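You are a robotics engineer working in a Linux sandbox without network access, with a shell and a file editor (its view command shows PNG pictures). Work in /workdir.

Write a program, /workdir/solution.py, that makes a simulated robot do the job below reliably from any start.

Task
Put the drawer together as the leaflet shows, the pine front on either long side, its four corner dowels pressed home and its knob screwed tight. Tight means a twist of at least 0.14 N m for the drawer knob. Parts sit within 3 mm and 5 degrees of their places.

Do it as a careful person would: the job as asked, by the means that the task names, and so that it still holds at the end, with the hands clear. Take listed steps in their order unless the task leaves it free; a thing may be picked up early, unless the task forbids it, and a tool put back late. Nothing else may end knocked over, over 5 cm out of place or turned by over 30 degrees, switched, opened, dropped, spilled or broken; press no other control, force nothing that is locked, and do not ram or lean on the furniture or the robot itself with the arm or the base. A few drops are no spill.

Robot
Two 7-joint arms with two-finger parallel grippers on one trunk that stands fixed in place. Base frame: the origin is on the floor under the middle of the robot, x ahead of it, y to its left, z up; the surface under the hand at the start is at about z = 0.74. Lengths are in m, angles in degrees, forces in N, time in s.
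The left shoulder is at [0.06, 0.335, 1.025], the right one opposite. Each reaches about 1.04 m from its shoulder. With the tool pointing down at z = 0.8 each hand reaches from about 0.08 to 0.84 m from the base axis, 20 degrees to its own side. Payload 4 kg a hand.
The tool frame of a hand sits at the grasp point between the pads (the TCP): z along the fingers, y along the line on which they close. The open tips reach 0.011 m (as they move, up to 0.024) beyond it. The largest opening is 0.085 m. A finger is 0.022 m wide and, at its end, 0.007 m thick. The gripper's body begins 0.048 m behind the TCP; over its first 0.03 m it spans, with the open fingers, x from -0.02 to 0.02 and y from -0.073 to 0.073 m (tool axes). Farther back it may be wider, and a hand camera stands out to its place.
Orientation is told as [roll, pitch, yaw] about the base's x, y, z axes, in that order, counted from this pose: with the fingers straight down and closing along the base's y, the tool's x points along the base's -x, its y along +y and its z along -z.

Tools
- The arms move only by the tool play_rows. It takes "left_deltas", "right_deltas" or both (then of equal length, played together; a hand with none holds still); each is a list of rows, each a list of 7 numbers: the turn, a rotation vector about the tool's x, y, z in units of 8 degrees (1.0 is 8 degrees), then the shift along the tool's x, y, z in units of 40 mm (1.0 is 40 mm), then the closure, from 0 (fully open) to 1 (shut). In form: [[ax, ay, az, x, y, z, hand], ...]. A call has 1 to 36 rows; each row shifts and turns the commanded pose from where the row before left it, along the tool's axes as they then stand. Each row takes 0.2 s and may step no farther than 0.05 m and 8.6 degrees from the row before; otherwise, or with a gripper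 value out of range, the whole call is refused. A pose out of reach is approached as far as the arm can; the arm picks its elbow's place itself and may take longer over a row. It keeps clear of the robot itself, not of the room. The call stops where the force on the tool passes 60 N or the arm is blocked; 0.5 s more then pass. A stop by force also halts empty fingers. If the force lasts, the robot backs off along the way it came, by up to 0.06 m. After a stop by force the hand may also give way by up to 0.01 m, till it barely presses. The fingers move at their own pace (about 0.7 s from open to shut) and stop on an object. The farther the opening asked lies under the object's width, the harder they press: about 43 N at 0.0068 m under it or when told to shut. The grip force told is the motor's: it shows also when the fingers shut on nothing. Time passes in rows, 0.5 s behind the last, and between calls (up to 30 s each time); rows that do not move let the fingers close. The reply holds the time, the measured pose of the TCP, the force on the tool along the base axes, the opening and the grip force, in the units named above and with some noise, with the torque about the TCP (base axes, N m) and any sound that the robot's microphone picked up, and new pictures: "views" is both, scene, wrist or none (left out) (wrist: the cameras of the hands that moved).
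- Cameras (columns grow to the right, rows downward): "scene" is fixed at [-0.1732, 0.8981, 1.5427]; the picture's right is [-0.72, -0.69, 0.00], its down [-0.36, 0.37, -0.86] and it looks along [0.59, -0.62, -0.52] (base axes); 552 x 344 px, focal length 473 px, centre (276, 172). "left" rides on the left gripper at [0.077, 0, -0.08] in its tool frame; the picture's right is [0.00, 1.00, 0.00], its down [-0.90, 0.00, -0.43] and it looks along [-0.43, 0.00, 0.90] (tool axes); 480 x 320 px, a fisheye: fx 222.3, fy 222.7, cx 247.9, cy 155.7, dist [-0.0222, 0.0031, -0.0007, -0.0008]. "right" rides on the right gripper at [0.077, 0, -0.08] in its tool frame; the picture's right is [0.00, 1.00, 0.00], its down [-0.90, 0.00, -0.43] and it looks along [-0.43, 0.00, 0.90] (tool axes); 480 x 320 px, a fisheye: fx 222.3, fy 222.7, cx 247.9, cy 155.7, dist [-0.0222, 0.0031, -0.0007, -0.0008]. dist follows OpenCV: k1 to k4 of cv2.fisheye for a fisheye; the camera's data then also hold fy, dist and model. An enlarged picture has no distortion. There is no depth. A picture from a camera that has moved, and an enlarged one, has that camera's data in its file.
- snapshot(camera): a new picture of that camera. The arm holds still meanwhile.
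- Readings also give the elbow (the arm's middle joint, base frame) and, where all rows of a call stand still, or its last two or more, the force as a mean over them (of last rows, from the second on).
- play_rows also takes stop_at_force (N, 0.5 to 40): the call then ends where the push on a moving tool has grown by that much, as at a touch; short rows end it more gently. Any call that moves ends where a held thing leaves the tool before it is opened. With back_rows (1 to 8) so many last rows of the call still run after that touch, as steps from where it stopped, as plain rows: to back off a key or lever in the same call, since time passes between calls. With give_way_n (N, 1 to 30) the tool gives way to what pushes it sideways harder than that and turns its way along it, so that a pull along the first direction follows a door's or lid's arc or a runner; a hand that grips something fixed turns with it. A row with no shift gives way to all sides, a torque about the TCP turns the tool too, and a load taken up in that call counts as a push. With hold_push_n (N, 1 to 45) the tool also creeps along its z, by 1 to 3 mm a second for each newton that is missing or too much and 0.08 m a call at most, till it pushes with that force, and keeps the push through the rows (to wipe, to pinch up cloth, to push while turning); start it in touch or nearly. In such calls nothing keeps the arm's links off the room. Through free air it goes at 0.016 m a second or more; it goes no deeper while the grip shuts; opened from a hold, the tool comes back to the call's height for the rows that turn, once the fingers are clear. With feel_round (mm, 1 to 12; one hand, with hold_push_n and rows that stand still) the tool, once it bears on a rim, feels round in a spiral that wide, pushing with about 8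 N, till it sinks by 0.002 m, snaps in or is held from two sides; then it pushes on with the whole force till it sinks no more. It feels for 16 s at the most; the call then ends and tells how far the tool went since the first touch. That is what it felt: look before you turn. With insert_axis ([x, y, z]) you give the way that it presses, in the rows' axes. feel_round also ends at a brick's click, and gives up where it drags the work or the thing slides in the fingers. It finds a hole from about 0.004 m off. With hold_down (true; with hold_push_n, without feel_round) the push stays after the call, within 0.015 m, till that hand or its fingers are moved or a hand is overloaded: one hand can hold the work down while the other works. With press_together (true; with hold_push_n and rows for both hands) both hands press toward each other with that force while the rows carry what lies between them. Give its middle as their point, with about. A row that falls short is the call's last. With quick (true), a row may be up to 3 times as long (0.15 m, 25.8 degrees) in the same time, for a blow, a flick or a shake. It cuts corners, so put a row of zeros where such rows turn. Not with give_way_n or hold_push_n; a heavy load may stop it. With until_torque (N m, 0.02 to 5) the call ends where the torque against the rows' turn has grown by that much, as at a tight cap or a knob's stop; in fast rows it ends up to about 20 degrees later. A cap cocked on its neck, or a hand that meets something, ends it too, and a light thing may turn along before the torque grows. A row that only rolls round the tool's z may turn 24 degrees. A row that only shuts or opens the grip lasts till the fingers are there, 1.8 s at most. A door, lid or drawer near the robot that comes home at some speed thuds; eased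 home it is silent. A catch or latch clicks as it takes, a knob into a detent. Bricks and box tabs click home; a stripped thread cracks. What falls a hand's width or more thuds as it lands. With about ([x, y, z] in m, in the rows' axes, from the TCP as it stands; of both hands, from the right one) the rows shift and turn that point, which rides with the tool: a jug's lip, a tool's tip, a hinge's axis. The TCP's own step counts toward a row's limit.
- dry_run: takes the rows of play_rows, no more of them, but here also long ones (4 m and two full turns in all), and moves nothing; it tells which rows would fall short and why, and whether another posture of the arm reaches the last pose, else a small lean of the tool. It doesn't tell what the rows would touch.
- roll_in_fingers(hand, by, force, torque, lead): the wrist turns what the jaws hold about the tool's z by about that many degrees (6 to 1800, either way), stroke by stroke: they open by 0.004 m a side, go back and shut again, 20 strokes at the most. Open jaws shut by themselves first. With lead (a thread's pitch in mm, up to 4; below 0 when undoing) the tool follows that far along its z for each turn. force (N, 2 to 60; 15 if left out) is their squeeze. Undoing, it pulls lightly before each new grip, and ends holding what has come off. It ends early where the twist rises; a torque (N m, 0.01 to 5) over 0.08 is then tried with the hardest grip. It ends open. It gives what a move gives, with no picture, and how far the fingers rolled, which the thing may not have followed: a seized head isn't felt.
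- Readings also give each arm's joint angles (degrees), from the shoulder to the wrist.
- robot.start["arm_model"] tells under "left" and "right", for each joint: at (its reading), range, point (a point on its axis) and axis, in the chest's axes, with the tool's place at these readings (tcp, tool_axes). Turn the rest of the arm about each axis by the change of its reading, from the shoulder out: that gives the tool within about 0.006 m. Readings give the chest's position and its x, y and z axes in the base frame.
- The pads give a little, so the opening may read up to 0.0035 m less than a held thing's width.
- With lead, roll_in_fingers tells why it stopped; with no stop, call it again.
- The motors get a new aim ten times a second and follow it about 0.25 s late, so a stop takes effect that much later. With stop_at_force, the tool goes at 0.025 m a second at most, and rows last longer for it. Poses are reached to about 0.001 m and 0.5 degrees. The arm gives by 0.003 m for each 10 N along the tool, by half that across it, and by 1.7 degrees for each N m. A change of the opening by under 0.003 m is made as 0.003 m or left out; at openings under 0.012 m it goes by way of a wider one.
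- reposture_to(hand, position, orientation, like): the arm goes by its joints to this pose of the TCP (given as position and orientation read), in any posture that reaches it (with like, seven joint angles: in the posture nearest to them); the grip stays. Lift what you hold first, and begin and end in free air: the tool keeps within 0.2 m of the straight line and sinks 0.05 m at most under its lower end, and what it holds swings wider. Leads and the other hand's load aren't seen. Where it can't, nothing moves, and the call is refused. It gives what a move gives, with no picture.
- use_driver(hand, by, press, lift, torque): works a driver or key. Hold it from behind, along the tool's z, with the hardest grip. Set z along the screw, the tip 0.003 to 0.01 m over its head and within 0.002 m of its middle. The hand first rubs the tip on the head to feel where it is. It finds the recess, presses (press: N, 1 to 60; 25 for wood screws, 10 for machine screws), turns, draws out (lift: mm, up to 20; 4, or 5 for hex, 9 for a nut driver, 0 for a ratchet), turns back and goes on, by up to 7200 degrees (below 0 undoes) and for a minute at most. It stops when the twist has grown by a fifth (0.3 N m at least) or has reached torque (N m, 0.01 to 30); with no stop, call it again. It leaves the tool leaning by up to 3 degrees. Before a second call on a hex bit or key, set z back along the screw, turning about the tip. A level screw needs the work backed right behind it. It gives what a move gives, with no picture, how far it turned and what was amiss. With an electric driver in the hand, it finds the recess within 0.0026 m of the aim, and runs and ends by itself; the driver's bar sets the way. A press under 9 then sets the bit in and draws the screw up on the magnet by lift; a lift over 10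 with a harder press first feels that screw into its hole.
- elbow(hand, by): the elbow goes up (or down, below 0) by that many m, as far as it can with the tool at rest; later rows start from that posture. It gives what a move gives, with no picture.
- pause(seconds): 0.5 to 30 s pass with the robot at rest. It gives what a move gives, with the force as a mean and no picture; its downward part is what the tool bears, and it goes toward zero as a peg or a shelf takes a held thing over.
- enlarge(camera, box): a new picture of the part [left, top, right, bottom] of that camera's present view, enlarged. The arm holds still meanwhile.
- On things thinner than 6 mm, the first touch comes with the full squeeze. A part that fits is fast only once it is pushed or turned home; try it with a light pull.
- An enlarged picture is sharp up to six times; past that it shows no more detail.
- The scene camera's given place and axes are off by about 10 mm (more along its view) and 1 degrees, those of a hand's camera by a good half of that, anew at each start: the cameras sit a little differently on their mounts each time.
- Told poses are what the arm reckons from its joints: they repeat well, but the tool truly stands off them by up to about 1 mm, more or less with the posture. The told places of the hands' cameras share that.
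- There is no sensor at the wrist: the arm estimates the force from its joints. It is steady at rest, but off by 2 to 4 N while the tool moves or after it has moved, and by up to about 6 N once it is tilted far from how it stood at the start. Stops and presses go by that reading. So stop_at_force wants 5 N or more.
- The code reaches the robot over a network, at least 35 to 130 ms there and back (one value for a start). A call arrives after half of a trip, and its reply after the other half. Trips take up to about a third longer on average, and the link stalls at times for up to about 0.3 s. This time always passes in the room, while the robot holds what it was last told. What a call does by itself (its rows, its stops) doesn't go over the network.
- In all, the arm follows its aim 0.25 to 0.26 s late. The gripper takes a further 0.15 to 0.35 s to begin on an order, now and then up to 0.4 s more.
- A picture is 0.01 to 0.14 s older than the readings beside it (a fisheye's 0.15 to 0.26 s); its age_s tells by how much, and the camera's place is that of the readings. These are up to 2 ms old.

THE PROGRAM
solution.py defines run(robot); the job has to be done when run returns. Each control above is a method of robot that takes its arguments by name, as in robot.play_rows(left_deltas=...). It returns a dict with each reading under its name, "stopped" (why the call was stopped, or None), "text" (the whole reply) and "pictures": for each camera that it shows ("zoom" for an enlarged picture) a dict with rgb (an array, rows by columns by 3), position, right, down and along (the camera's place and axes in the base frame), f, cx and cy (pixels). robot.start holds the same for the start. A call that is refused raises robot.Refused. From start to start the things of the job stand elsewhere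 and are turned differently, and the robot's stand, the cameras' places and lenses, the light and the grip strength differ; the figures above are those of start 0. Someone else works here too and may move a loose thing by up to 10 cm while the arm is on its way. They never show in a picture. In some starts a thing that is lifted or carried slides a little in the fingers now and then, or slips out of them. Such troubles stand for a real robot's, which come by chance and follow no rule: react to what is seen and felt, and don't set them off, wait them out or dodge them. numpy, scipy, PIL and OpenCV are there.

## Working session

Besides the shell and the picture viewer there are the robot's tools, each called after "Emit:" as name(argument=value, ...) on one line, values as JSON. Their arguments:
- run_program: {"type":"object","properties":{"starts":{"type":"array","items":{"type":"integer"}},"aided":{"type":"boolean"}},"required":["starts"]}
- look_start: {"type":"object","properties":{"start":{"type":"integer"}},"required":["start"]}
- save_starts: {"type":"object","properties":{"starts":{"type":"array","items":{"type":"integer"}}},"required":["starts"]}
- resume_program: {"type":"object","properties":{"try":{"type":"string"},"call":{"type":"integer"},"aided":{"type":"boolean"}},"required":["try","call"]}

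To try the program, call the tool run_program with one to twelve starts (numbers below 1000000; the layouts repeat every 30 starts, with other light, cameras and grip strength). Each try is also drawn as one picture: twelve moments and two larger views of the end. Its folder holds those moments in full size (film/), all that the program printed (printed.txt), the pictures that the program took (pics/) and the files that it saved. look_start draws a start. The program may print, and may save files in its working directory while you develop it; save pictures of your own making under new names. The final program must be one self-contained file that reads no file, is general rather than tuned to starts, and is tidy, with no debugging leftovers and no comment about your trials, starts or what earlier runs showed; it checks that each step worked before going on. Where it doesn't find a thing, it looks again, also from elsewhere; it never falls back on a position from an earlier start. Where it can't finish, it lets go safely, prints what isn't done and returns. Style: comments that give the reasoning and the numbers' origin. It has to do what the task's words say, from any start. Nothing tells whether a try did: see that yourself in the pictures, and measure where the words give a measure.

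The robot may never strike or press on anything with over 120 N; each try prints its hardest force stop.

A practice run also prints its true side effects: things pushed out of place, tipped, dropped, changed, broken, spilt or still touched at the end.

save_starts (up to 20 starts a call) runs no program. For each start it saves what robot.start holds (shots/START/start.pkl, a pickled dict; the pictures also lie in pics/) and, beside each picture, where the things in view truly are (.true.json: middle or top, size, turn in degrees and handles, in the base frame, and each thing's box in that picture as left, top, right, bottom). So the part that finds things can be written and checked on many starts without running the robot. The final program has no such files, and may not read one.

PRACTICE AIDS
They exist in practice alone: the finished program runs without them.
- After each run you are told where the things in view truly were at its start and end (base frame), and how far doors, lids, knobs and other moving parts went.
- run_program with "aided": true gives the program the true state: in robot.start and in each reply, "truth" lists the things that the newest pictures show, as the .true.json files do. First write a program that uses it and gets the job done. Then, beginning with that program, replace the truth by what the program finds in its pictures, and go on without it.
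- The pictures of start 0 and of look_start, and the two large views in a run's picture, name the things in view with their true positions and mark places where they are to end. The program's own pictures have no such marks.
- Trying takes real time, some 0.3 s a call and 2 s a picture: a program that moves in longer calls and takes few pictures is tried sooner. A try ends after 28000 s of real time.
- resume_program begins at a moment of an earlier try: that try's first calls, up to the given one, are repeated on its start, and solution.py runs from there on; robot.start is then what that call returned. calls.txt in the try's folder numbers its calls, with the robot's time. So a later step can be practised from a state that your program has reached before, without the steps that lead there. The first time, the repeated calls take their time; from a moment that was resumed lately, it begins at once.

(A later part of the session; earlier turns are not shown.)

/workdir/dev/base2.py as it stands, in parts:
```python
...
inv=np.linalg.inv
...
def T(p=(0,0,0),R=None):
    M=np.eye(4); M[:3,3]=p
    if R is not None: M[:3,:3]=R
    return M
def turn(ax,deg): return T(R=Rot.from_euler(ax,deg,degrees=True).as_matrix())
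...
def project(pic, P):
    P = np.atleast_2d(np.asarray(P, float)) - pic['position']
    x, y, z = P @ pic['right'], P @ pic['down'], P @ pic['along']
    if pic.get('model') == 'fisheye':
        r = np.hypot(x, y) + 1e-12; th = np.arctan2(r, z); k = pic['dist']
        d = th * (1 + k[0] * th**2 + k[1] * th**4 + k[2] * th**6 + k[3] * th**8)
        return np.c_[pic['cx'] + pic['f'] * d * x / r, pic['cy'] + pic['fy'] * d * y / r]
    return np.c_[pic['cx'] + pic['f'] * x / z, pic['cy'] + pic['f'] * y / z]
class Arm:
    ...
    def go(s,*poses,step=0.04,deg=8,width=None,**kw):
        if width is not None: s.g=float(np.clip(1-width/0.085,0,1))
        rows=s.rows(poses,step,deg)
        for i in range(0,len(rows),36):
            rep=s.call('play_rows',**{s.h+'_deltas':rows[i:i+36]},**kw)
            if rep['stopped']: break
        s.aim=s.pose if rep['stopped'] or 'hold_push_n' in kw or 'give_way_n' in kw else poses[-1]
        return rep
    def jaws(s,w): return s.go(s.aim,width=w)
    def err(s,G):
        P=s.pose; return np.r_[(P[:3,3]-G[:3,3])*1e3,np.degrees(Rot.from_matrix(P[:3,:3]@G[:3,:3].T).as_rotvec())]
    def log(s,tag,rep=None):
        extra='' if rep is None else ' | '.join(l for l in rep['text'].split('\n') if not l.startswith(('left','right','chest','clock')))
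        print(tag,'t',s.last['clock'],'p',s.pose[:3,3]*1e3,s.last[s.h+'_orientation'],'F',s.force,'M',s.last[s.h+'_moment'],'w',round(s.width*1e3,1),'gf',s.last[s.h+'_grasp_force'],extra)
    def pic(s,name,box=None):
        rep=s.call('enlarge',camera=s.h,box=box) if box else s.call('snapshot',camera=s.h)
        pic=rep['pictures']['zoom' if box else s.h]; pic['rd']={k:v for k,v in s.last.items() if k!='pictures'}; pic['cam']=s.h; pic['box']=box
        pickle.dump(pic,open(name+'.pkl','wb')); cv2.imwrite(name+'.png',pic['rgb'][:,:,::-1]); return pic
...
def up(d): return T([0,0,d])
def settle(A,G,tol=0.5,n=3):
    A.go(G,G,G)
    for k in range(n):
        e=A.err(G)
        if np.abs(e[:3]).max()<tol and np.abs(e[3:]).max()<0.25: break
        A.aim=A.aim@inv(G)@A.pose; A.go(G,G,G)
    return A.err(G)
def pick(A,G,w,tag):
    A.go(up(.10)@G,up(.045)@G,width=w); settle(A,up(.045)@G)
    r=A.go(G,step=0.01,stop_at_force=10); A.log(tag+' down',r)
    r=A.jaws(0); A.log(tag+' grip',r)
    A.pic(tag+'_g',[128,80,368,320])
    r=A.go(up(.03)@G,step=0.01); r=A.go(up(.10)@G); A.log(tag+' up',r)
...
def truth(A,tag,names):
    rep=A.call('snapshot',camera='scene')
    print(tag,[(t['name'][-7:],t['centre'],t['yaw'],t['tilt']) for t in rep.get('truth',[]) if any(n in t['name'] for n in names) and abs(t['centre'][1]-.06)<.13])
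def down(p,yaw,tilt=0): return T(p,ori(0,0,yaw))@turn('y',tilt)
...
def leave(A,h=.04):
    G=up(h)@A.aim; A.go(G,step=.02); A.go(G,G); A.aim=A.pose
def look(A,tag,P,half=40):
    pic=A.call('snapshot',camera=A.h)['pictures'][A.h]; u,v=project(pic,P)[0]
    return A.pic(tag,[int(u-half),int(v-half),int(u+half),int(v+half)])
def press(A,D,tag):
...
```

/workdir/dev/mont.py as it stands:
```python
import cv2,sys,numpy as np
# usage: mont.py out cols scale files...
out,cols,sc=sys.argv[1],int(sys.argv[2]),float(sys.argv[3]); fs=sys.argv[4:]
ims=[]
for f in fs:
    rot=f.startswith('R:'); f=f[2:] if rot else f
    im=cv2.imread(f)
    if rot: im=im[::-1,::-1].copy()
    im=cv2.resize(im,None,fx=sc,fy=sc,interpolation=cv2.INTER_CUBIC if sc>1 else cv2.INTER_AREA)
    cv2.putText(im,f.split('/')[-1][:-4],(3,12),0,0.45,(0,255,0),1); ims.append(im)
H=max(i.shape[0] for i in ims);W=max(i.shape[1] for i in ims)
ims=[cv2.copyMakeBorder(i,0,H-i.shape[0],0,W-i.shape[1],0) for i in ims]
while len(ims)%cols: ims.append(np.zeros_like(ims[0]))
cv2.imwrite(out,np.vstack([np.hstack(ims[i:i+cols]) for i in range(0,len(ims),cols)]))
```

View /workdir/pics/m.png

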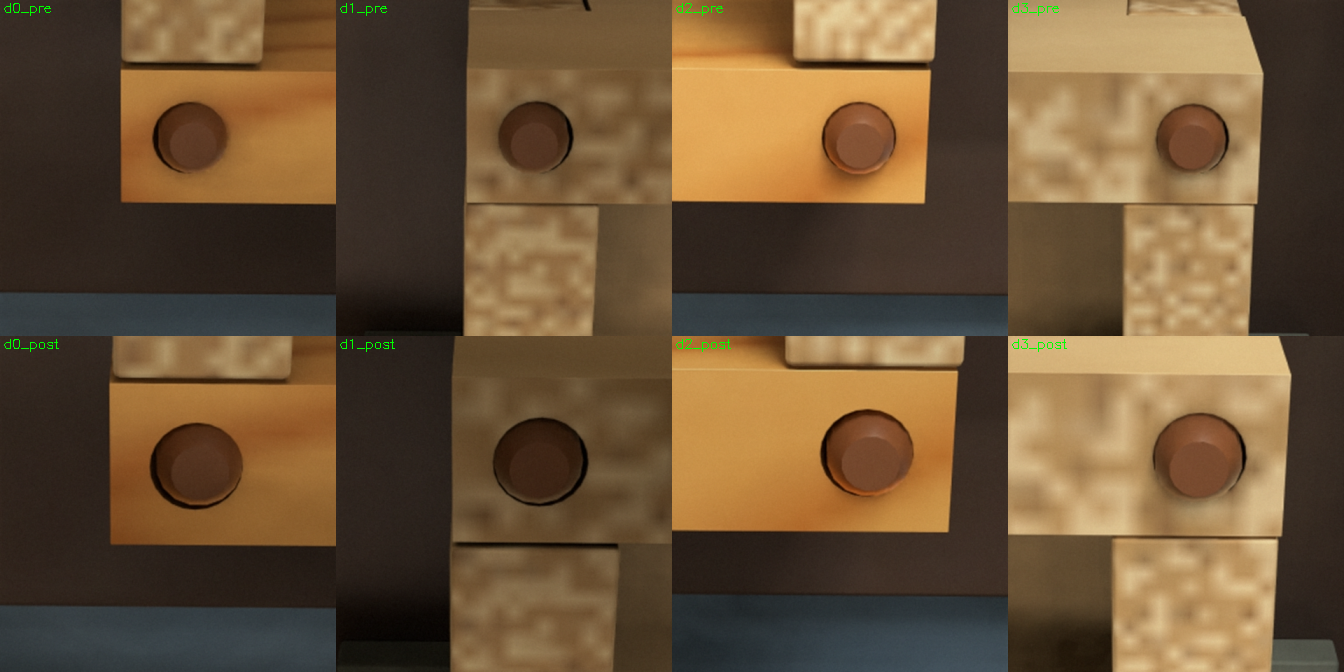

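```bash
cd /workdir; r=runs/016_start1; tail -22 $r/calls.txt | tr '\n' ';'; python3 dev/mont.py pics/m.png 3 1 $r/long0_{g,h,a}.png
```

```text
304 427.9 s play_rows;305 428.9 s play_rows;306 429.0 s snapshot;307 430.8 s play_rows;308 432.4 s play_rows;309 433.7 s play_rows;310 434.9 s play_rows;311 437.3 s play_rows;312 438.7 s play_rows;313 438.9 s enlarge;314 440.1 s play_rows;315 441.2 s play_rows;316 443.0 s play_rows;317 445.2 s play_rows;318 446.5 s play_rows;319 447.7 s play_rows;320 449.0 s play_rows;321 450.2 s play_rows;322 450.3 s snapshot;323 450.4 s snapshot;324 450.6 s enlarge;325 450.7 s snapshot;
```

View /workdir/pics/m.png

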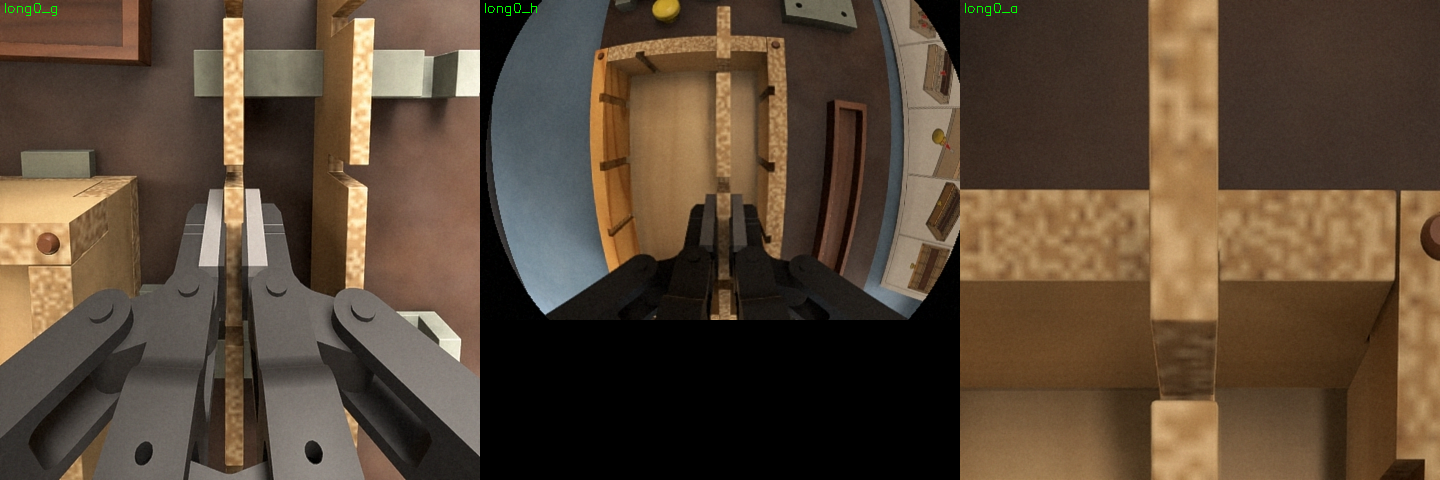

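```bash
cd /workdir; cat > dev/e2.py <<'EOF'
def ins(A,G,h,w,tag,name):
    A.go(up(.10)@G,up(h+.005)@G); print(tag,'err',settle(A,up(h+.005)@G,0.35))
    A.pic(f'{tag}_h')
    r=A.go(up(-.002)@G,step=0.002,stop_at_force=8); print('   touch',A.err(G),A.force,bool(r['stopped']))
    for k in range(2):
      if A.err(G)[2]>2:
        r=A.go(A.aim,A.aim,hold_push_n=15,feel_round=3,insert_axis=[float(v) for v in G[:3,:3].T@[0,0,-1]]); A.log(' feel',r); print('   rest',A.err(G))
    A.jaws(w); leave(A,.08); A.pic(f'{tag}_d')
    truth(A,'T',[name])
def run(robot):
    last=dict(robot.start); L=Arm(robot,'left',last); R=Arm(robot,'right',last)
    X,Y,Z=.615,.06,.764
    for i,(y,dx) in enumerate(((-.10,.03),(-.138,-.03))):
        R.go(down([.6,-.15,.95],-180,20))
        pick(R,down([.67,y,.802],-180,20),.022,f'long{i}')
        R.go(down([.62,-.05,.93],-135,20))
        ins(R,down([X+dx,Y,.808],-90,20),.048,.02,f'long{i}','long')
        R.go(down([.62,-.05,.95],-135,20))
    R.go(down([.45,-.3,.98],-180,0))
    for i,(y,dy) in enumerate(((.261,-.076),(.299,-.026),(.337,.026),(.375,.076))):
        L.go(down([.55,.3,.95],-180,15))
        pick(L,down([.585,y,.792],-180,15),.022,f'short{i}')
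        ins(L,down([X,Y+dy,.798],-180,15),.048,.018,f'short{i}','short')
EOF
cat dev/base2.py dev/e2.py > solution.py
```

```text
(no output)
```

Emit:
resume_program(try="runs/016_start1", call=306, aided=true)

```text
start 1: the program ran to its end; ended at 642 s after 134 calls; force stops 0; side effects: none; picture: runs/017_start1/film.png
truly, at the start (base frame, m): drawer side middle [0.75, 0.375, 0.782], turned -90.0 degrees; drawer side middle [0.75, 0.327, 0.782], turned 90.0 degrees; drawer back middle [0.67, -0.18, 0.782], turned 0.0 degrees; pine drawer front middle [0.67, -0.25, 0.779], turned 0.0 degrees; long divider middle [0.67, -0.1, 0.78], turned 0.0 degrees; long divider middle [0.67, -0.138, 0.78], turned 0.0 degrees; short divider middle [0.585, 0.375, 0.78], turned -90.0 degrees; short divider middle [0.585, 0.337, 0.78], turned -90.0 degrees; short divider middle [0.585, 0.299, 0.78], turned -90.0 degrees; short divider middle [0.585, 0.261, 0.78], turned -90.0 degrees; pencil trough middle [0.757, 0.038, 0.764], turned 88.0 degrees; drawer knob middle [0.589, 0.229, 0.767], turned 77.0 degrees; drawer bottom middle [0.615, 0.06, 0.764], turned -90.0 degrees; drawer board middle [0.67, 0.06, 0.756], turned -90.0 degrees
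truly, at the end (base frame, m): drawer side middle [0.615, 0.169, 0.788], turned -90.0 degrees; drawer side middle [0.616, -0.049, 0.788], turned 90.0 degrees; drawer back middle [0.68, 0.06, 0.788], turned 90.0 degrees; pine drawer front middle [0.546, 0.06, 0.788], turned -90.0 degrees; long divider middle [0.645, 0.06, 0.786], turned 90.0 degrees; long divider middle [0.585, 0.06, 0.786], turned 90.0 degrees; short divider middle [0.615, 0.136, 0.786], turned -90.0 degrees; short divider middle [0.616, 0.086, 0.786], turned -90.0 degrees; short divider middle [0.616, 0.034, 0.786], turned -90.0 degrees; short divider middle [0.616, -0.016, 0.786], turned -90.0 degrees; pencil trough middle [0.757, 0.038, 0.764], turned 88.0 degrees; drawer knob middle [0.589, 0.229, 0.767], turned 79.0 degrees; walnut dowel middle [0.68, -0.049, 0.792], turned -79.0 degrees; walnut dowel middle [0.679, 0.169, 0.792], turned -86.0 degrees; drawer bottom middle [0.616, 0.06, 0.764], turned -90.0 degrees; drawer board middle [0.67, 0.06, 0.756], turned -90.0 degrees
  0.8  7.2] M [-0.07, 0.12, 0.04] w 22.1 gf 0.1 
short0 grip t 506.7 p [584.7 261.4 793. ] [0.3, 15.0, -179.8] F [0.4 1.3 4.4] M [0.14, 0.25, 0.04] w 6.1 gf 44.6 
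short0 up t 509.8 p [584.7 261.5 891.5] [0.2, 14.8, -179.9] F [ 0.2 -0.1 -0.7] M [0.08, 0.01, 0.12] w 6.1 gf 44.0 
short0 err [ 0.   -0.1   0.6   0.29 -0.1   0.08]
   touch [ 0.   -0.3   1.3   0.29 -0.1   0.08] [-0.1  0.   4.7] False
T [('divider', [0.615, -0.017, 0.786], -90.0, 0)]
short1 down t 539.7 p [585.6 298.1 791.9] [0.2, 15.3, 179.9] F [-0.1  0.7  0. ] M [-0.05, 0.0, -0.04] w 22.1 gf 0.1 
short1 grip t 541.1 p [585.5 298.5 792.1] [0.1, 15.3, 180.0] F [-0.3  2.1  0.5] M [0.04, -0.03, -0.01] w 6.1 gf 44.0 
short1 up t 543.5 p [584.7 298.7 892.7] [0.2, 15.2, 179.8] F [ 0.4  0.3 -0.4] M [0.09, 0.0, 0.0] w 6.1 gf 43.5 
short1 err [-0.3   0.7  -0.2   0.1   0.2  -0.17]
   touch [ 0.2   0.2   0.    0.1  -0.2  -0.17] [-0.6  0.9  4. ] False
T [('divider', [0.614, 0.034, 0.786], -90.0, 0), ('divider', [0.615, -0.017, 0.786], -90.0, 0)]
short2 down t 570.4 p [584.1 337.1 791.5] [0.1, 14.8, 179.9] F [ 0.1  1.  -0.5] M [0.0, 0.01, -0.02] w 22.1 gf 0.1 
short2 grip t 571.8 p [584.2 337.  792.4] [0.1, 14.8, 179.9] F [ 0.5  0.8 -0.5] M [0.02, 0.03, 0.0] w 6.1 gf 43.8 
short2 up t 574.5 p [584.4 336.7 892.4] [0.1, 14.8, 179.9] F [ 1.3 -0.3  0. ] M [0.22, 0.24, -0.12] w 6.1 gf 44.2 
short2 err [-0.2  -0.1   0.3   0.1  -0.1   0.03]
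   touch [-0.6  -0.2  21.1   0.19 -0.1   0.05] [-0.1 -0.1 -0.1] True
 feel t 604.0 p [615.6  86.  797.9] [-0.5, 14.9, -179.1] F [-2.   2.5  7.4] M [-0.13, -0.09, -0.14] w 6.1 gf 44.5 the left tool went since the first touch: [0.0005, 0.0005, -0.0003]
   rest [ 0.6   0.   -0.1   0.48  0.1   1.03]
T [('divider', [0.616, 0.086, 0.786], -89.0, 0), ('divider', [0.616, 0.034, 0.786], -90.0, 0), ('divider', [0.616, -0.016, 0.786], -90.0, 0)]
short3 down t 620.2 p [585.2 375.  792.3] [0.5, 15.1, -179.8] F [ 0.8 -0.6  0.4] M [0.24, 0.17, 0.06] w 22.1 gf 0.1 
short3 grip t 621.6 p [585.2 375.1 792.2] [0.5, 15.1, -179.8] F [ 0.8 -0.6  0.4] M [0.24, 0.17, 0.06] w 6.1 gf 44.2 
short3 up t 624.1 p [585.3 375.7 892.7] [0.5, 15.1, -179.8] F [ 0.4  0.5 -0.4] M [-0.04, 0.12, 0.02] w 6.1 gf 44.5 
short3 err [-0.4   0.2  -0.   -0.19  0.3   0.05]
   touch [ 0.3   0.    0.4  -0.19 -0.    0.15] [-1.3  0.7  4.8] False
T [('divider', [0.615, 0.136, 0.786], -90.0, 0), ('divider', [0.616, 0.086, 0.786], -90.0, 0), ('divider', [0.616, 0.034, 0.786], -90.0, 0), ('divider', [0.616, -0.016, 0.786], -90.0, 0)]
```

```bash
cd /workdir; r=runs/017_start1; cat $r/printed.txt | grep -v -e ' up t' -e ' down t'; python3 dev/mont.py pics/m.png 4 0.8 $r/long{0,1}_{h,d}.png $r/short{0,1,2,3}_{h,d}.png
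```

```text
long0 grip t 438.7 p [ 669.8 -100.6  801.5] [-0.1, 19.8, 179.9] F [-0.1  0.  -0.5] M [0.06, 0.12, 0.07] w 6.1 gf 44.3 
long0 err [ 0.2   0.1   0.3   0.    0.19 -0.03]
   touch [ 0.1  -1.2  -0.7  -0.2  -0.28 -0.  ] [-1.2  0.4 -0.9] False
T [('divider', [0.645, 0.059, 0.786], 90.0, 0)]
long1 grip t 472.7 p [ 670.1 -137.8  801.5] [0.0, 20.1, 180.0] F [-0.3  0.5 -1.3] M [-0.07, 0.03, -0.05] w 6.1 gf 44.4 
long1 err [ 0.3 -0.3 -0.  -0.4  0.  -0.2]
   touch [ 0.4 -0.9 -0.3  0.   0.  -0.1] [2.1 2.  1.1] False
T [('divider', [0.645, 0.059, 0.786], 90.0, 0), ('divider', [0.585, 0.059, 0.786], 90.0, 0)]
short0 grip t 506.7 p [584.7 261.4 793. ] [0.3, 15.0, -179.8] F [0.4 1.3 4.4] M [0.14, 0.25, 0.04] w 6.1 gf 44.6 
short0 err [ 0.   -0.1   0.6   0.29 -0.1   0.08]
   touch [ 0.   -0.3   1.3   0.29 -0.1   0.08] [-0.1  0.   4.7] False
T [('divider', [0.615, -0.017, 0.786], -90.0, 0)]
short1 grip t 541.1 p [585.5 298.5 792.1] [0.1, 15.3, 180.0] F [-0.3  2.1  0.5] M [0.04, -0.03, -0.01] w 6.1 gf 44.0 
short1 err [-0.3   0.7  -0.2   0.1   0.2  -0.17]
   touch [ 0.2   0.2   0.    0.1  -0.2  -0.17] [-0.6  0.9  4. ] False
T [('divider', [0.614, 0.034, 0.786], -90.0, 0), ('divider', [0.615, -0.017, 0.786], -90.0, 0)]
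short2 grip t 571.8 p [584.2 337.  792.4] [0.1, 14.8, 179.9] F [ 0.5  0.8 -0.5] M [0.02, 0.03, 0.0] w 6.1 gf 43.8 
short2 err [-0.2  -0.1   0.3   0.1  -0.1   0.03]
   touch [-0.6  -0.2  21.1   0.19 -0.1   0.05] [-0.1 -0.1 -0.1] True
 feel t 604.0 p [615.6  86.  797.9] [-0.5, 14.9, -179.1] F [-2.   2.5  7.4] M [-0.13, -0.09, -0.14] w 6.1 gf 44.5 the left tool went since the first touch: [0.0005, 0.0005, -0.0003]
   rest [ 0.6   0.   -0.1   0.48  0.1   1.03]
T [('divider', [0.616, 0.086, 0.786], -89.0, 0), ('divider', [0.616, 0.034, 0.786], -90.0, 0), ('divider', [0.616, -0.016, 0.786], -90.0, 0)]
short3 grip t 621.6 p [585.2 375.1 792.2] [0.5, 15.1, -179.8] F [ 0.8 -0.6  0.4] M [0.24, 0.17, 0.06] w 6.1 gf 44.2 
short3 err [-0.4   0.2  -0.   -0.19  0.3   0.05]
   touch [ 0.3   0.    0.4  -0.19 -0.    0.15] [-1.3  0.7  4.8] False
T [('divider', [0.615, 0.136, 0.786], -90.0, 0), ('divider', [0.616, 0.086, 0.786], -90.0, 0), ('divider', [0.616, 0.034, 0.786], -90.0, 0), ('divider', [0.616, -0.016, 0.786], -90.0, 0)]
```

View /workdir/pics/m.png

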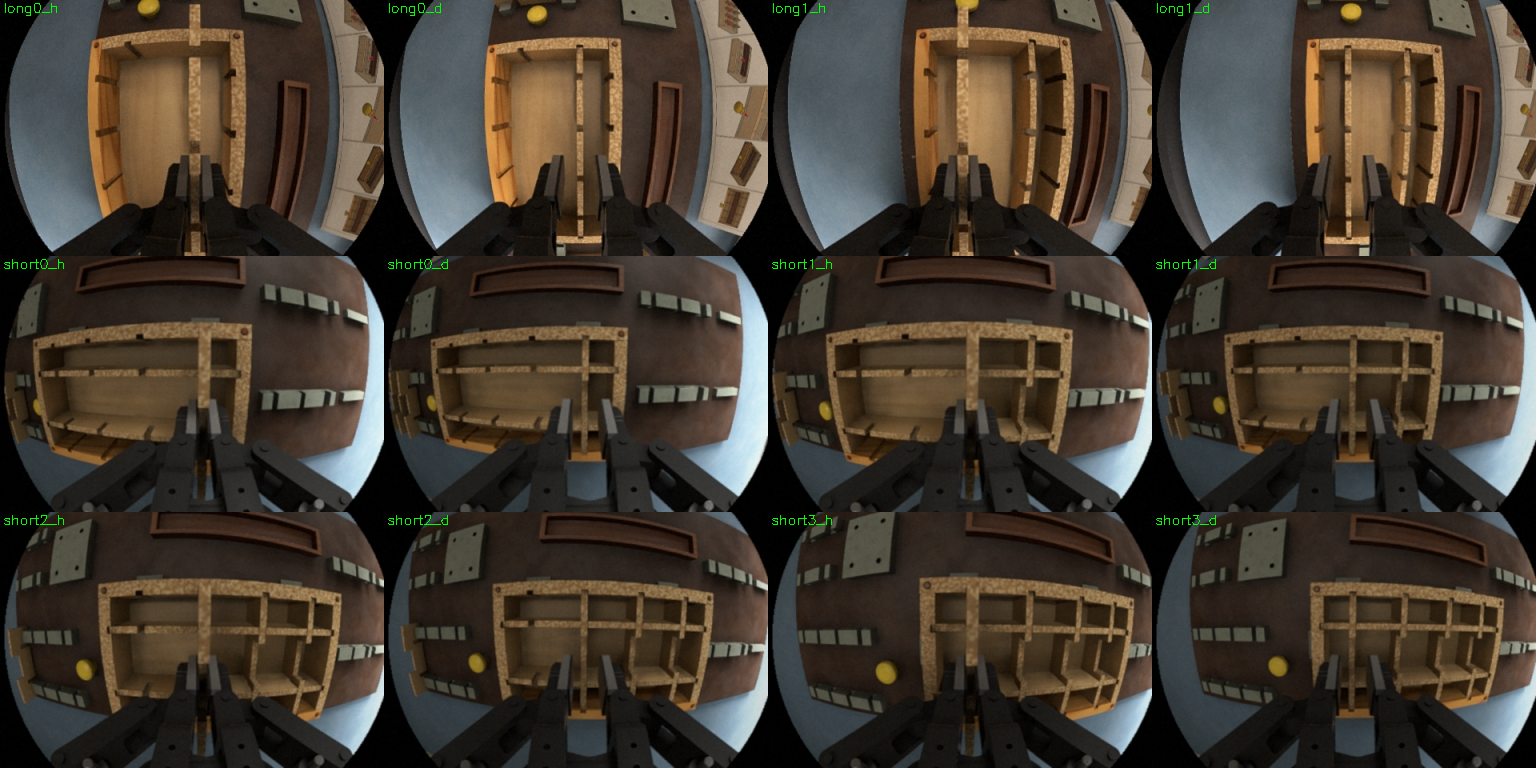

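```bash
cd /workdir; ls pics runs/00[2458]_start1 | head -120; grep -n "enlarge\|snapshot" runs/017_start1/calls.txt | tail -2; tail -1 runs/017_start1/calls.txt
```

```text
pics:
d_back.png
d_bottom.png
d_front.png
d_long.png
d_short.png
d_side.png
d_trough.png
m.png
m2.png

runs/002_start1:
pics

runs/004_start1:
calls.txt
film
film.png
leaf0.pkl
leaf0.png
leaf1.pkl
leaf1.png
leaf2.pkl
leaf2.png
pics
printed.txt
sc.pkl
sc.png
solution.py

runs/005_start1:
bac.pkl
bac.png
bac2.pkl
bac2.png
bac2_0.pkl
bac2_0.png
bac2_1.pkl
bac2_1.png
bac2_2.pkl
bac2_2.png
bac3.pkl
bac3.png
bac3_0.pkl
bac3_0.png
bac3_1.pkl
bac3_1.png
bac3_2.pkl
bac3_2.png
bac_0.pkl
bac_0.png
bac_1.pkl
bac_1.png
bac_2.pkl
bac_2.png
bot.pkl
bot.png
bot_0.pkl
bot_0.png
bot_1.pkl
bot_1.png
bot_2.pkl
bot_2.png
bot_3.pkl
bot_3.png
bot_4.pkl
bot_4.png
calls.txt
film
film.png
leaf0.pkl
leaf0.png
leaf_0.pkl
leaf_0.png
leaf_1.pkl
leaf_1.png
leaf_2.pkl
leaf_2.png
leaf_3.pkl
leaf_3.png
leaf_4.pkl
leaf_4.png
leaf_5.pkl
leaf_5.png
leaf_6.pkl
leaf_6.png
leaf_7.pkl
leaf_7.png
leaf_8.pkl
leaf_8.png
leaf_9.pkl
leaf_9.png
pics
printed.txt
sid.pkl
sid.png
sid2.pkl
sid2.png
sid2_0.pkl
sid2_0.png
sid2_1.pkl
sid2_1.png
sid2_2.pkl
sid2_2.png
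sid2_3.pkl
sid2_3.png
sid_0.pkl
sid_0.png
sid_1.pkl
sid_1.png
sid_2.pkl
sid_2.png
sid_3.pkl
sid_3.png
solution.py

runs/008_start1:
calls.txt
film
film.png
439:439 641.8 s snapshot
440:440 642.0 s snapshot
440 642.0 s snapshot
```

```bash
cd /workdir; python3 dev/mont.py pics/m.png 4 0.8 runs/005_start1/leaf0.png runs/005_start1/leaf_{0,1,2,3,4,5,6,7,8,9}.png
```

```text
(no output)
```

View /workdir/pics/m.png

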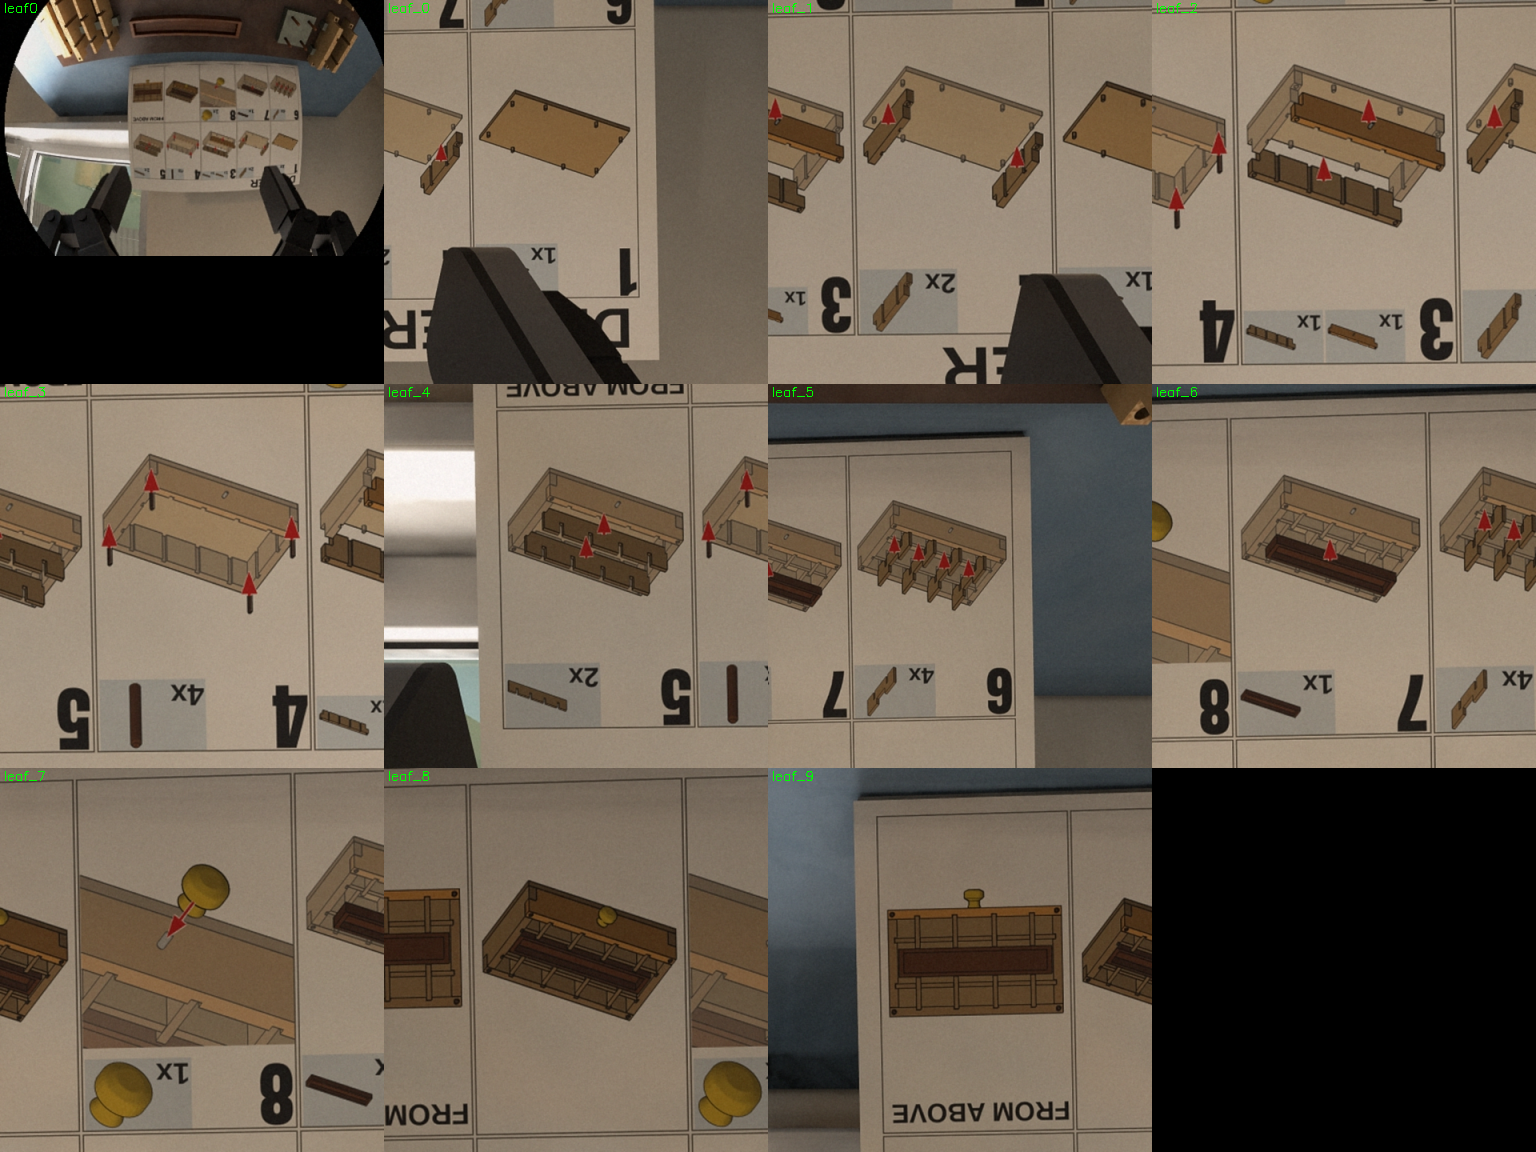

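```bash
cd /workdir; cat > dev/e2.py <<'EOF'
def run(robot):
    last=dict(robot.start); L=Arm(robot,'left',last); R=Arm(robot,'right',last)
    X,Y,Z=.615,.06,.764
    print(robot.start.get('arm_model'))
    # trough
    G=down([.757,.038-.03,.773-.007+.021],-92,25)
    R.go(down([.62,-.15,.95],-135,20))
    pick(R,G,.055,'tr')
    P=T([X,Y,.792])@turn('z',90)@inv(T([.757,.038,.755])@turn('z',88))@G
    R.go(up(.06)@P,up(.022)@P); print(settle(R,up(.022)@P)); R.pic('tr_h')
    r=R.go(up(.008)@P,step=.002,stop_at_force=6); R.log('tr',r); print(R.err(P))
    R.jaws(.046); leave(R,.06); R.pic('tr_d'); truth(R,'T',['trough'])
    # stud and knob from a low angle
    R.go(down([.45,-.05,.95],-150,10)); R.go(down([.47,-.02,.84],-90,30),width=.085); R.pic('st'); look(R,'st_z',[X-.075,Y,.788],25); look(R,'kn_z',[.589,.229,.767],15)
    R.go(down([.45,-.15,1.0],-90,30))
    L.go(down([.47,.3,.9],-180,30),width=.085); L.go(down([.45,.25,.82],-180,45)); look(L,'kn_z2',[.589,.229,.767],25)
    L.go(down([.45,.25,.98],-180,0),width=.026)
    R.go(down([.45,-.1,1.0],-90,70)); R.go(down([.45,0,1.0],-90,90)); R.pic('hand_a'); look(R,'hand_az',[.45,.25,1.07],110)
    L.go(down([.45,.25,.98],-90,0)); R.pic('hand_b'); look(R,'hand_bz',[.45,.25,1.07],110)
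    L.go(down([.45,.25,.98],-180,0)); L.go(down([.45,.25,.98],-270,0)); look(R,'hand_cz',[.45,.25,1.07],110)
    L.go(down([.45,.25,.98],-180,0))
EOF
cat dev/base2.py dev/e2.py > solution.py
```

```text
(no output)
```

Emit:
resume_program(try="runs/017_start1", call=440, aided=true)

```text
start 1: the program crashed; ended at 656 s after 27 calls; force stops 0; side effects: none; picture: runs/018_start1/film.png
truly, at the start (base frame, m): drawer side middle [0.75, 0.375, 0.782], turned -90.0 degrees; drawer side middle [0.75, 0.327, 0.782], turned 90.0 degrees; drawer back middle [0.67, -0.18, 0.782], turned 0.0 degrees; pine drawer front middle [0.67, -0.25, 0.779], turned 0.0 degrees; long divider middle [0.67, -0.1, 0.78], turned 0.0 degrees; long divider middle [0.67, -0.138, 0.78], turned 0.0 degrees; short divider middle [0.585, 0.375, 0.78], turned -90.0 degrees; short divider middle [0.585, 0.337, 0.78], turned -90.0 degrees; short divider middle [0.585, 0.299, 0.78], turned -90.0 degrees; short divider middle [0.585, 0.261, 0.78], turned -90.0 degrees; pencil trough middle [0.757, 0.038, 0.764], turned 88.0 degrees; drawer knob middle [0.589, 0.229, 0.767], turned 77.0 degrees; drawer bottom middle [0.615, 0.06, 0.764], turned -90.0 degrees; drawer board middle [0.67, 0.06, 0.756], turned -90.0 degrees
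truly, at the end (base frame, m): drawer side middle [0.614, 0.169, 0.788], turned -90.0 degrees; drawer side middle [0.614, -0.049, 0.788], turned 90.0 degrees; drawer back middle [0.678, 0.06, 0.788], turned 90.0 degrees; pine drawer front middle [0.545, 0.06, 0.788], turned -90.0 degrees; long divider middle [0.644, 0.06, 0.786], turned 90.0 degrees; long divider middle [0.584, 0.06, 0.786], turned 90.0 degrees; short divider middle [0.614, 0.136, 0.786], turned -90.0 degrees; short divider middle [0.614, 0.086, 0.786], turned -90.0 degrees; short divider middle [0.614, 0.034, 0.786], turned -90.0 degrees; short divider middle [0.614, -0.016, 0.786], turned -90.0 degrees; pencil trough middle [0.614, 0.06, 0.801], turned 90.0 degrees; drawer knob middle [0.589, 0.229, 0.767], turned 79.0 degrees; walnut dowel middle [0.678, -0.049, 0.792], turned -79.0 degrees; walnut dowel middle [0.55, 0.169, 0.792], turned -100.0 degrees; walnut dowel middle [0.678, 0.169, 0.792], turned -86.0 degrees; drawer bottom middle [0.614, 0.06, 0.764], turned -90.0 degrees
, -0.0963, 0.3685], [0.3759, -0.0215, 0.3526], [0.3758, -0.0213, 0.1851]], 'axis': [[0.0, 0.0, 1.0], [-0.6566, 0.7542, 0.0], [-0.2364, -0.2058, -0.9496], [-0.7104, 0.7034, 0.0244], [-0.693, -0.7051, 0.1505], [-0.7132, 0.701, 0.0001], [-0.0002, -0.0003, 1.0]], 'slides': [False, False, False, False, False, False, False], 'tcp': [0.3758, -0.0213, 0.0431], 'tool_axes': [[-1.0, 0.0012, -0.0002], [0.0012, 1.0, 0.0003], [0.0002, 0.0003, -1.0]]}}
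tr down t 632.4 p [757.    8.5 785.9] [-0.1, 25.1, -92.2] F [-0.5  1.2 -1.4] M [-0.05, -0.04, -0.02] w 54.7 gf 0.2 
tr grip t 634.3 p [757.3   8.  786.5] [0.0, 25.1, -92.2] F [ 0.1  1.2 -1. ] M [-0.03, 0.03, -0.05] w 36.8 gf 45.0 
tr up t 637.6 p [756.7   7.7 887.3] [0.1, 25.1, -92.2] F [ 0.7 -0.2 -0.6] M [0.11, 0.11, 0.03] w 36.8 gf 45.5 
[ 2.05  0.48  6.3  -0.   -0.54 -0.45]
tr t 646.3 p [613.   27.5 832.6] [-0.6, 23.7, -90.1] F [ 3.4  3.3 -2.6] M [-0.04, -0.1, -0.08] w 36.8 gf 45.4 stopped in row 5 (right hand): the force on the tool changed by as much as was asked; the commanded pose now lies on the row's line, as far along as the tool got
[-3.05 -2.52  8.6  -1.3   0.55  0.15]
T [(' trough', [0.614, 0.06, 0.801], 90.0, 0)]
Traceback (most recent call last):
  File "solution.py", line 128, in run
    R.go(down([.45,-.05,.95],-150,10)); R.go(down([.47,-.02,.84],-90,30),width=.085); R.pic('st'); look(R,'st_z',[X-.075,Y,.788],25); look(R,'kn_z',[.589,.229,.767],15)
                                                                                                                                      ~~~~^^^^^^^^^^^^^^^^^^^^^^^^^^^^^^
  File "solution.py", line 105, in look
    return A.pic(tag,[int(u-half),int(v-half),int(u+half),int(v+half)])
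           ~~~~~^^^^^^^^^^^^^^^^^^^^^^^^^^^^^^^^^^^^^^^^^^^^^^^^^^^^^^^
  File "solution.py", line 56, in pic
    rep=s.call('enlarge',camera=s.h,box=box) if box else s.call('snapshot',camera=s.h)
        ~~~~~~^^^^^^^^^^^^^^^^^^^^^^^^^^^^^^
  File "solution.py", line 31, in call
    rep=getattr(s.r,fn)(**kw); s.last.update(rep); return rep
Refused: -27 is not a number from 0 to 320
```

```bash
cd /workdir; r=runs/018_start1; cat $r/printed.txt | cut -c1-2500; python3 dev/mont.py pics/m.png 3 0.9 $r/{tr_h,tr_d,st_z,kn_z,kn_z2,hand_a,hand_az,hand_bz,hand_cz}.png
```

```text
{'left': {'at': [46.86, 13.69, 57.12, 90.99, -11.6, 81.72, -168.87], 'range': [[-175.0, 175.0], [-126.0, 126.0], [-175.0, 175.0], [2.0, 145.0], [-175.0, 175.0], [-117.0, 117.0], [-175.0, 175.0]], 'point': [[0.06, 0.33, -0.1284], [0.0639, 0.3337, 0.0], [0.1026, 0.3017, 0.2044], [0.1377, 0.2592, 0.4075], [0.341, 0.2932, 0.376], [0.4439, 0.3134, 0.3606], [0.4437, 0.3131, 0.1931]], 'axis': [[0.0, 0.0, -1.0], [0.7296, 0.6838, 0.0], [0.1618, -0.1727, 0.9716], [-0.1619, 0.9666, 0.1988], [0.9705, 0.1924, -0.1453], [-0.1945, 0.9809, -0.0002], [-0.0013, -0.0004, -1.0]], 'slides': [False, False, False, False, False, False, False], 'tcp': [0.4435, 0.3131, 0.0511], 'tool_axes': [[-1.0, -0.0015, 0.0013], [-0.0015, 1.0, -0.0004], [-0.0013, -0.0004, -1.0]]}, 'right': {'at': [41.04, 18.27, -4.47, 80.44, 1.41, 81.32, 134.44], 'range': [[-175.0, 175.0], [-126.0, 126.0], [-175.0, 175.0], [2.0, 145.0], [-175.0, 175.0], [-117.0, 117.0], [-175.0, 175.0]], 'point': [[0.06, -0.33, -0.1284], [0.0635, -0.3341, 0.0], [0.1175, -0.2956, 0.1998], [0.1627, -0.2478, 0.3997], [0.3026, -0.0963, 0.3685], [0.3759, -0.0215, 0.3526], [0.3758, -0.0213, 0.1851]], 'axis': [[0.0, 0.0, 1.0], [-0.6566, 0.7542, 0.0], [-0.2364, -0.2058, -0.9496],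 [-0.7104, 0.7034, 0.0244], [-0.693, -0.7051, 0.1505], [-0.7132, 0.701, 0.0001], [-0.0002, -0.0003, 1.0]], 'slides': [False, False, False, False, False, False, False], 'tcp': [0.3758, -0.0213, 0.0431], 'tool_axes': [[-1.0, 0.0012, -0.0002], [0.0012, 1.0, 0.0003], [0.0002, 0.0003, -1.0]]}}
tr down t 632.4 p [757.    8.5 785.9] [-0.1, 25.1, -92.2] F [-0.5  1.2 -1.4] M [-0.05, -0.04, -0.02] w 54.7 gf 0.2 
tr grip t 634.3 p [757.3   8.  786.5] [0.0, 25.1, -92.2] F [ 0.1  1.2 -1. ] M [-0.03, 0.03, -0.05] w 36.8 gf 45.0 
tr up t 637.6 p [756.7   7.7 887.3] [0.1, 25.1, -92.2] F [ 0.7 -0.2 -0.6] M [0.11, 0.11, 0.03] w 36.8 gf 45.5 
[ 2.05  0.48  6.3  -0.   -0.54 -0.45]
tr t 646.3 p [613.   27.5 832.6] [-0.6, 23.7, -90.1] F [ 3.4  3.3 -2.6] M [-0.04, -0.1, -0.08] w 36.8 gf 45.4 stopped in row 5 (right hand): the force on the tool changed by as much as was asked; the commanded pose now lies on the row's line, as far along as the tool got
[-3.05 -2.52  8.6  -1.3   0.55  0.15]
T [(' trough', [0.614, 0.06, 0.801], 90.0, 0)]
Traceback (most recent call last):
  File "solution.py", line 128, in run
    R.go(down([.45,-.05,.95],-150,10)); R.go(down([.47,-.02,.84],-90,30),width=.085); R.pic('st'); look(R,'st_z',[X-.075,Y,.788],25); look(R,'kn_z',[.589,.229,.767],15)
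                                                                                                                                      ~~~~^^^^^^^^^^^^^^^^^^^^^^^^^^^^^^
  File "solution.py", line 105, in look
    return A.pic(tag,[int(u-half),int(v-half),int(u+half),int(v+half)])
           ~~~~~^^^^^^^^^^^^^^^^^^^^^^^^^^^^^^^^^^^^^^^^^^^^^^^^^^^^^^^
  File "solution.py", line 56, in pic
    rep=s.call('enlarge',camera=s.h,box=box) if box else s.call('snapshot',camera=s.h)
        ~~~~~~^^^^^^^^^^^^^^^^^^^^^^^^^^^^^^
  File "solution.py", line 31, in call
    rep=getattr(s.r,fn)(**kw); s.last.update(rep); return rep
Refused: -27 is not a number from 0 to 320[ WARN:0@0.024] global loadsave.cpp:275 findDecoder imread_('runs/018_start1/kn_z.png'): can't open/read file: check file path/integrity
Traceback (most recent call last):
  File "/workdir/dev/mont.py", line 9, in <module>
    im=cv2.resize(im,None,fx=sc,fy=sc,interpolation=cv2.INTER_CUBIC if sc>1 else cv2.INTER_AREA)
cv2.error: OpenCV(4.12.0) /io/opencv/modules/imgproc/src/resize.cpp:4208: error: (-215:Assertion failed) !ssize.empty() in function 'resize'
```

View /workdir/pics/m.png

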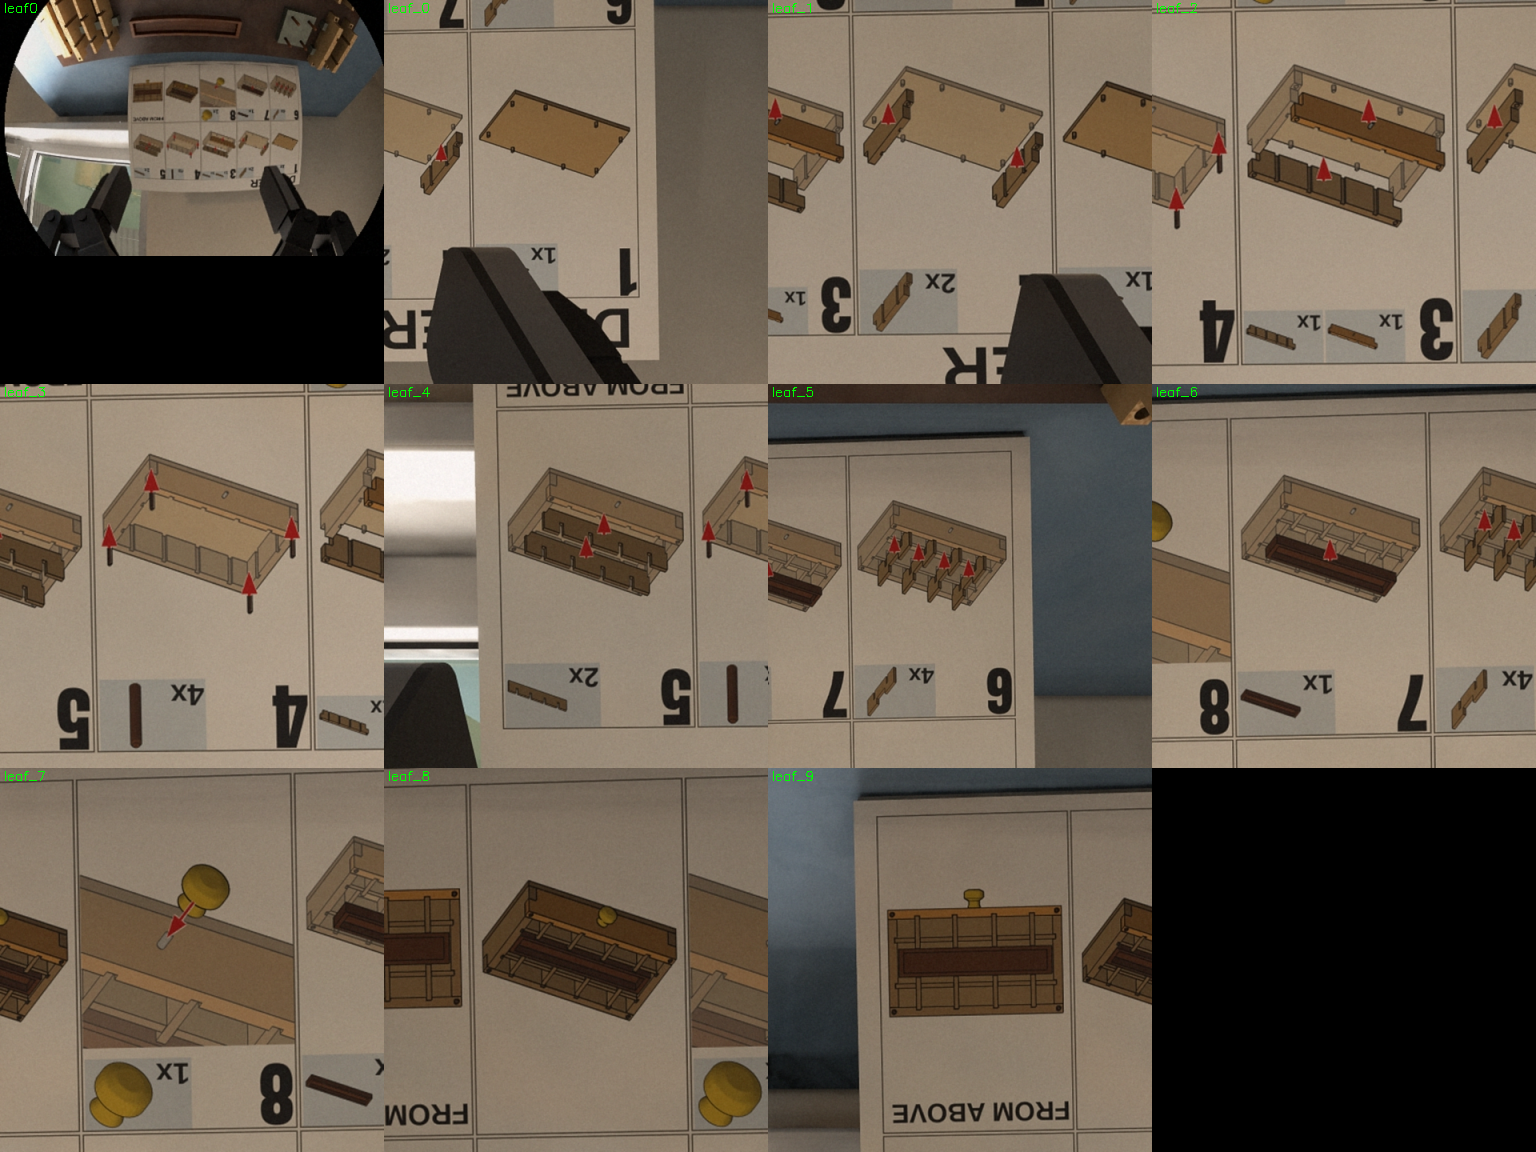

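```bash
cd /workdir; rm pics/m.png; python3 - <<'EOF'
s=open('dev/base2.py').read()
s=s.replace("u,v=project(pic,P)[0]\n    return A.pic","u,v=project(pic,P)[0]; u=np.clip(u,half,480-half); v=np.clip(v,half,320-half)\n    return A.pic")
open('dev/base2.py','w').write(s)
s=open('dev/e2.py').read()
s=s.replace("    print(robot.start.get('arm_model'))\n","").replace(".038-.03,.773-.007+.021],-92,25)",".038-.01,.773-.007+.021],-92,28)")
open('dev/e2.py','w').write(s)
EOF
cat dev/base2.py dev/e2.py > solution.py
```

```text
(no output)
```

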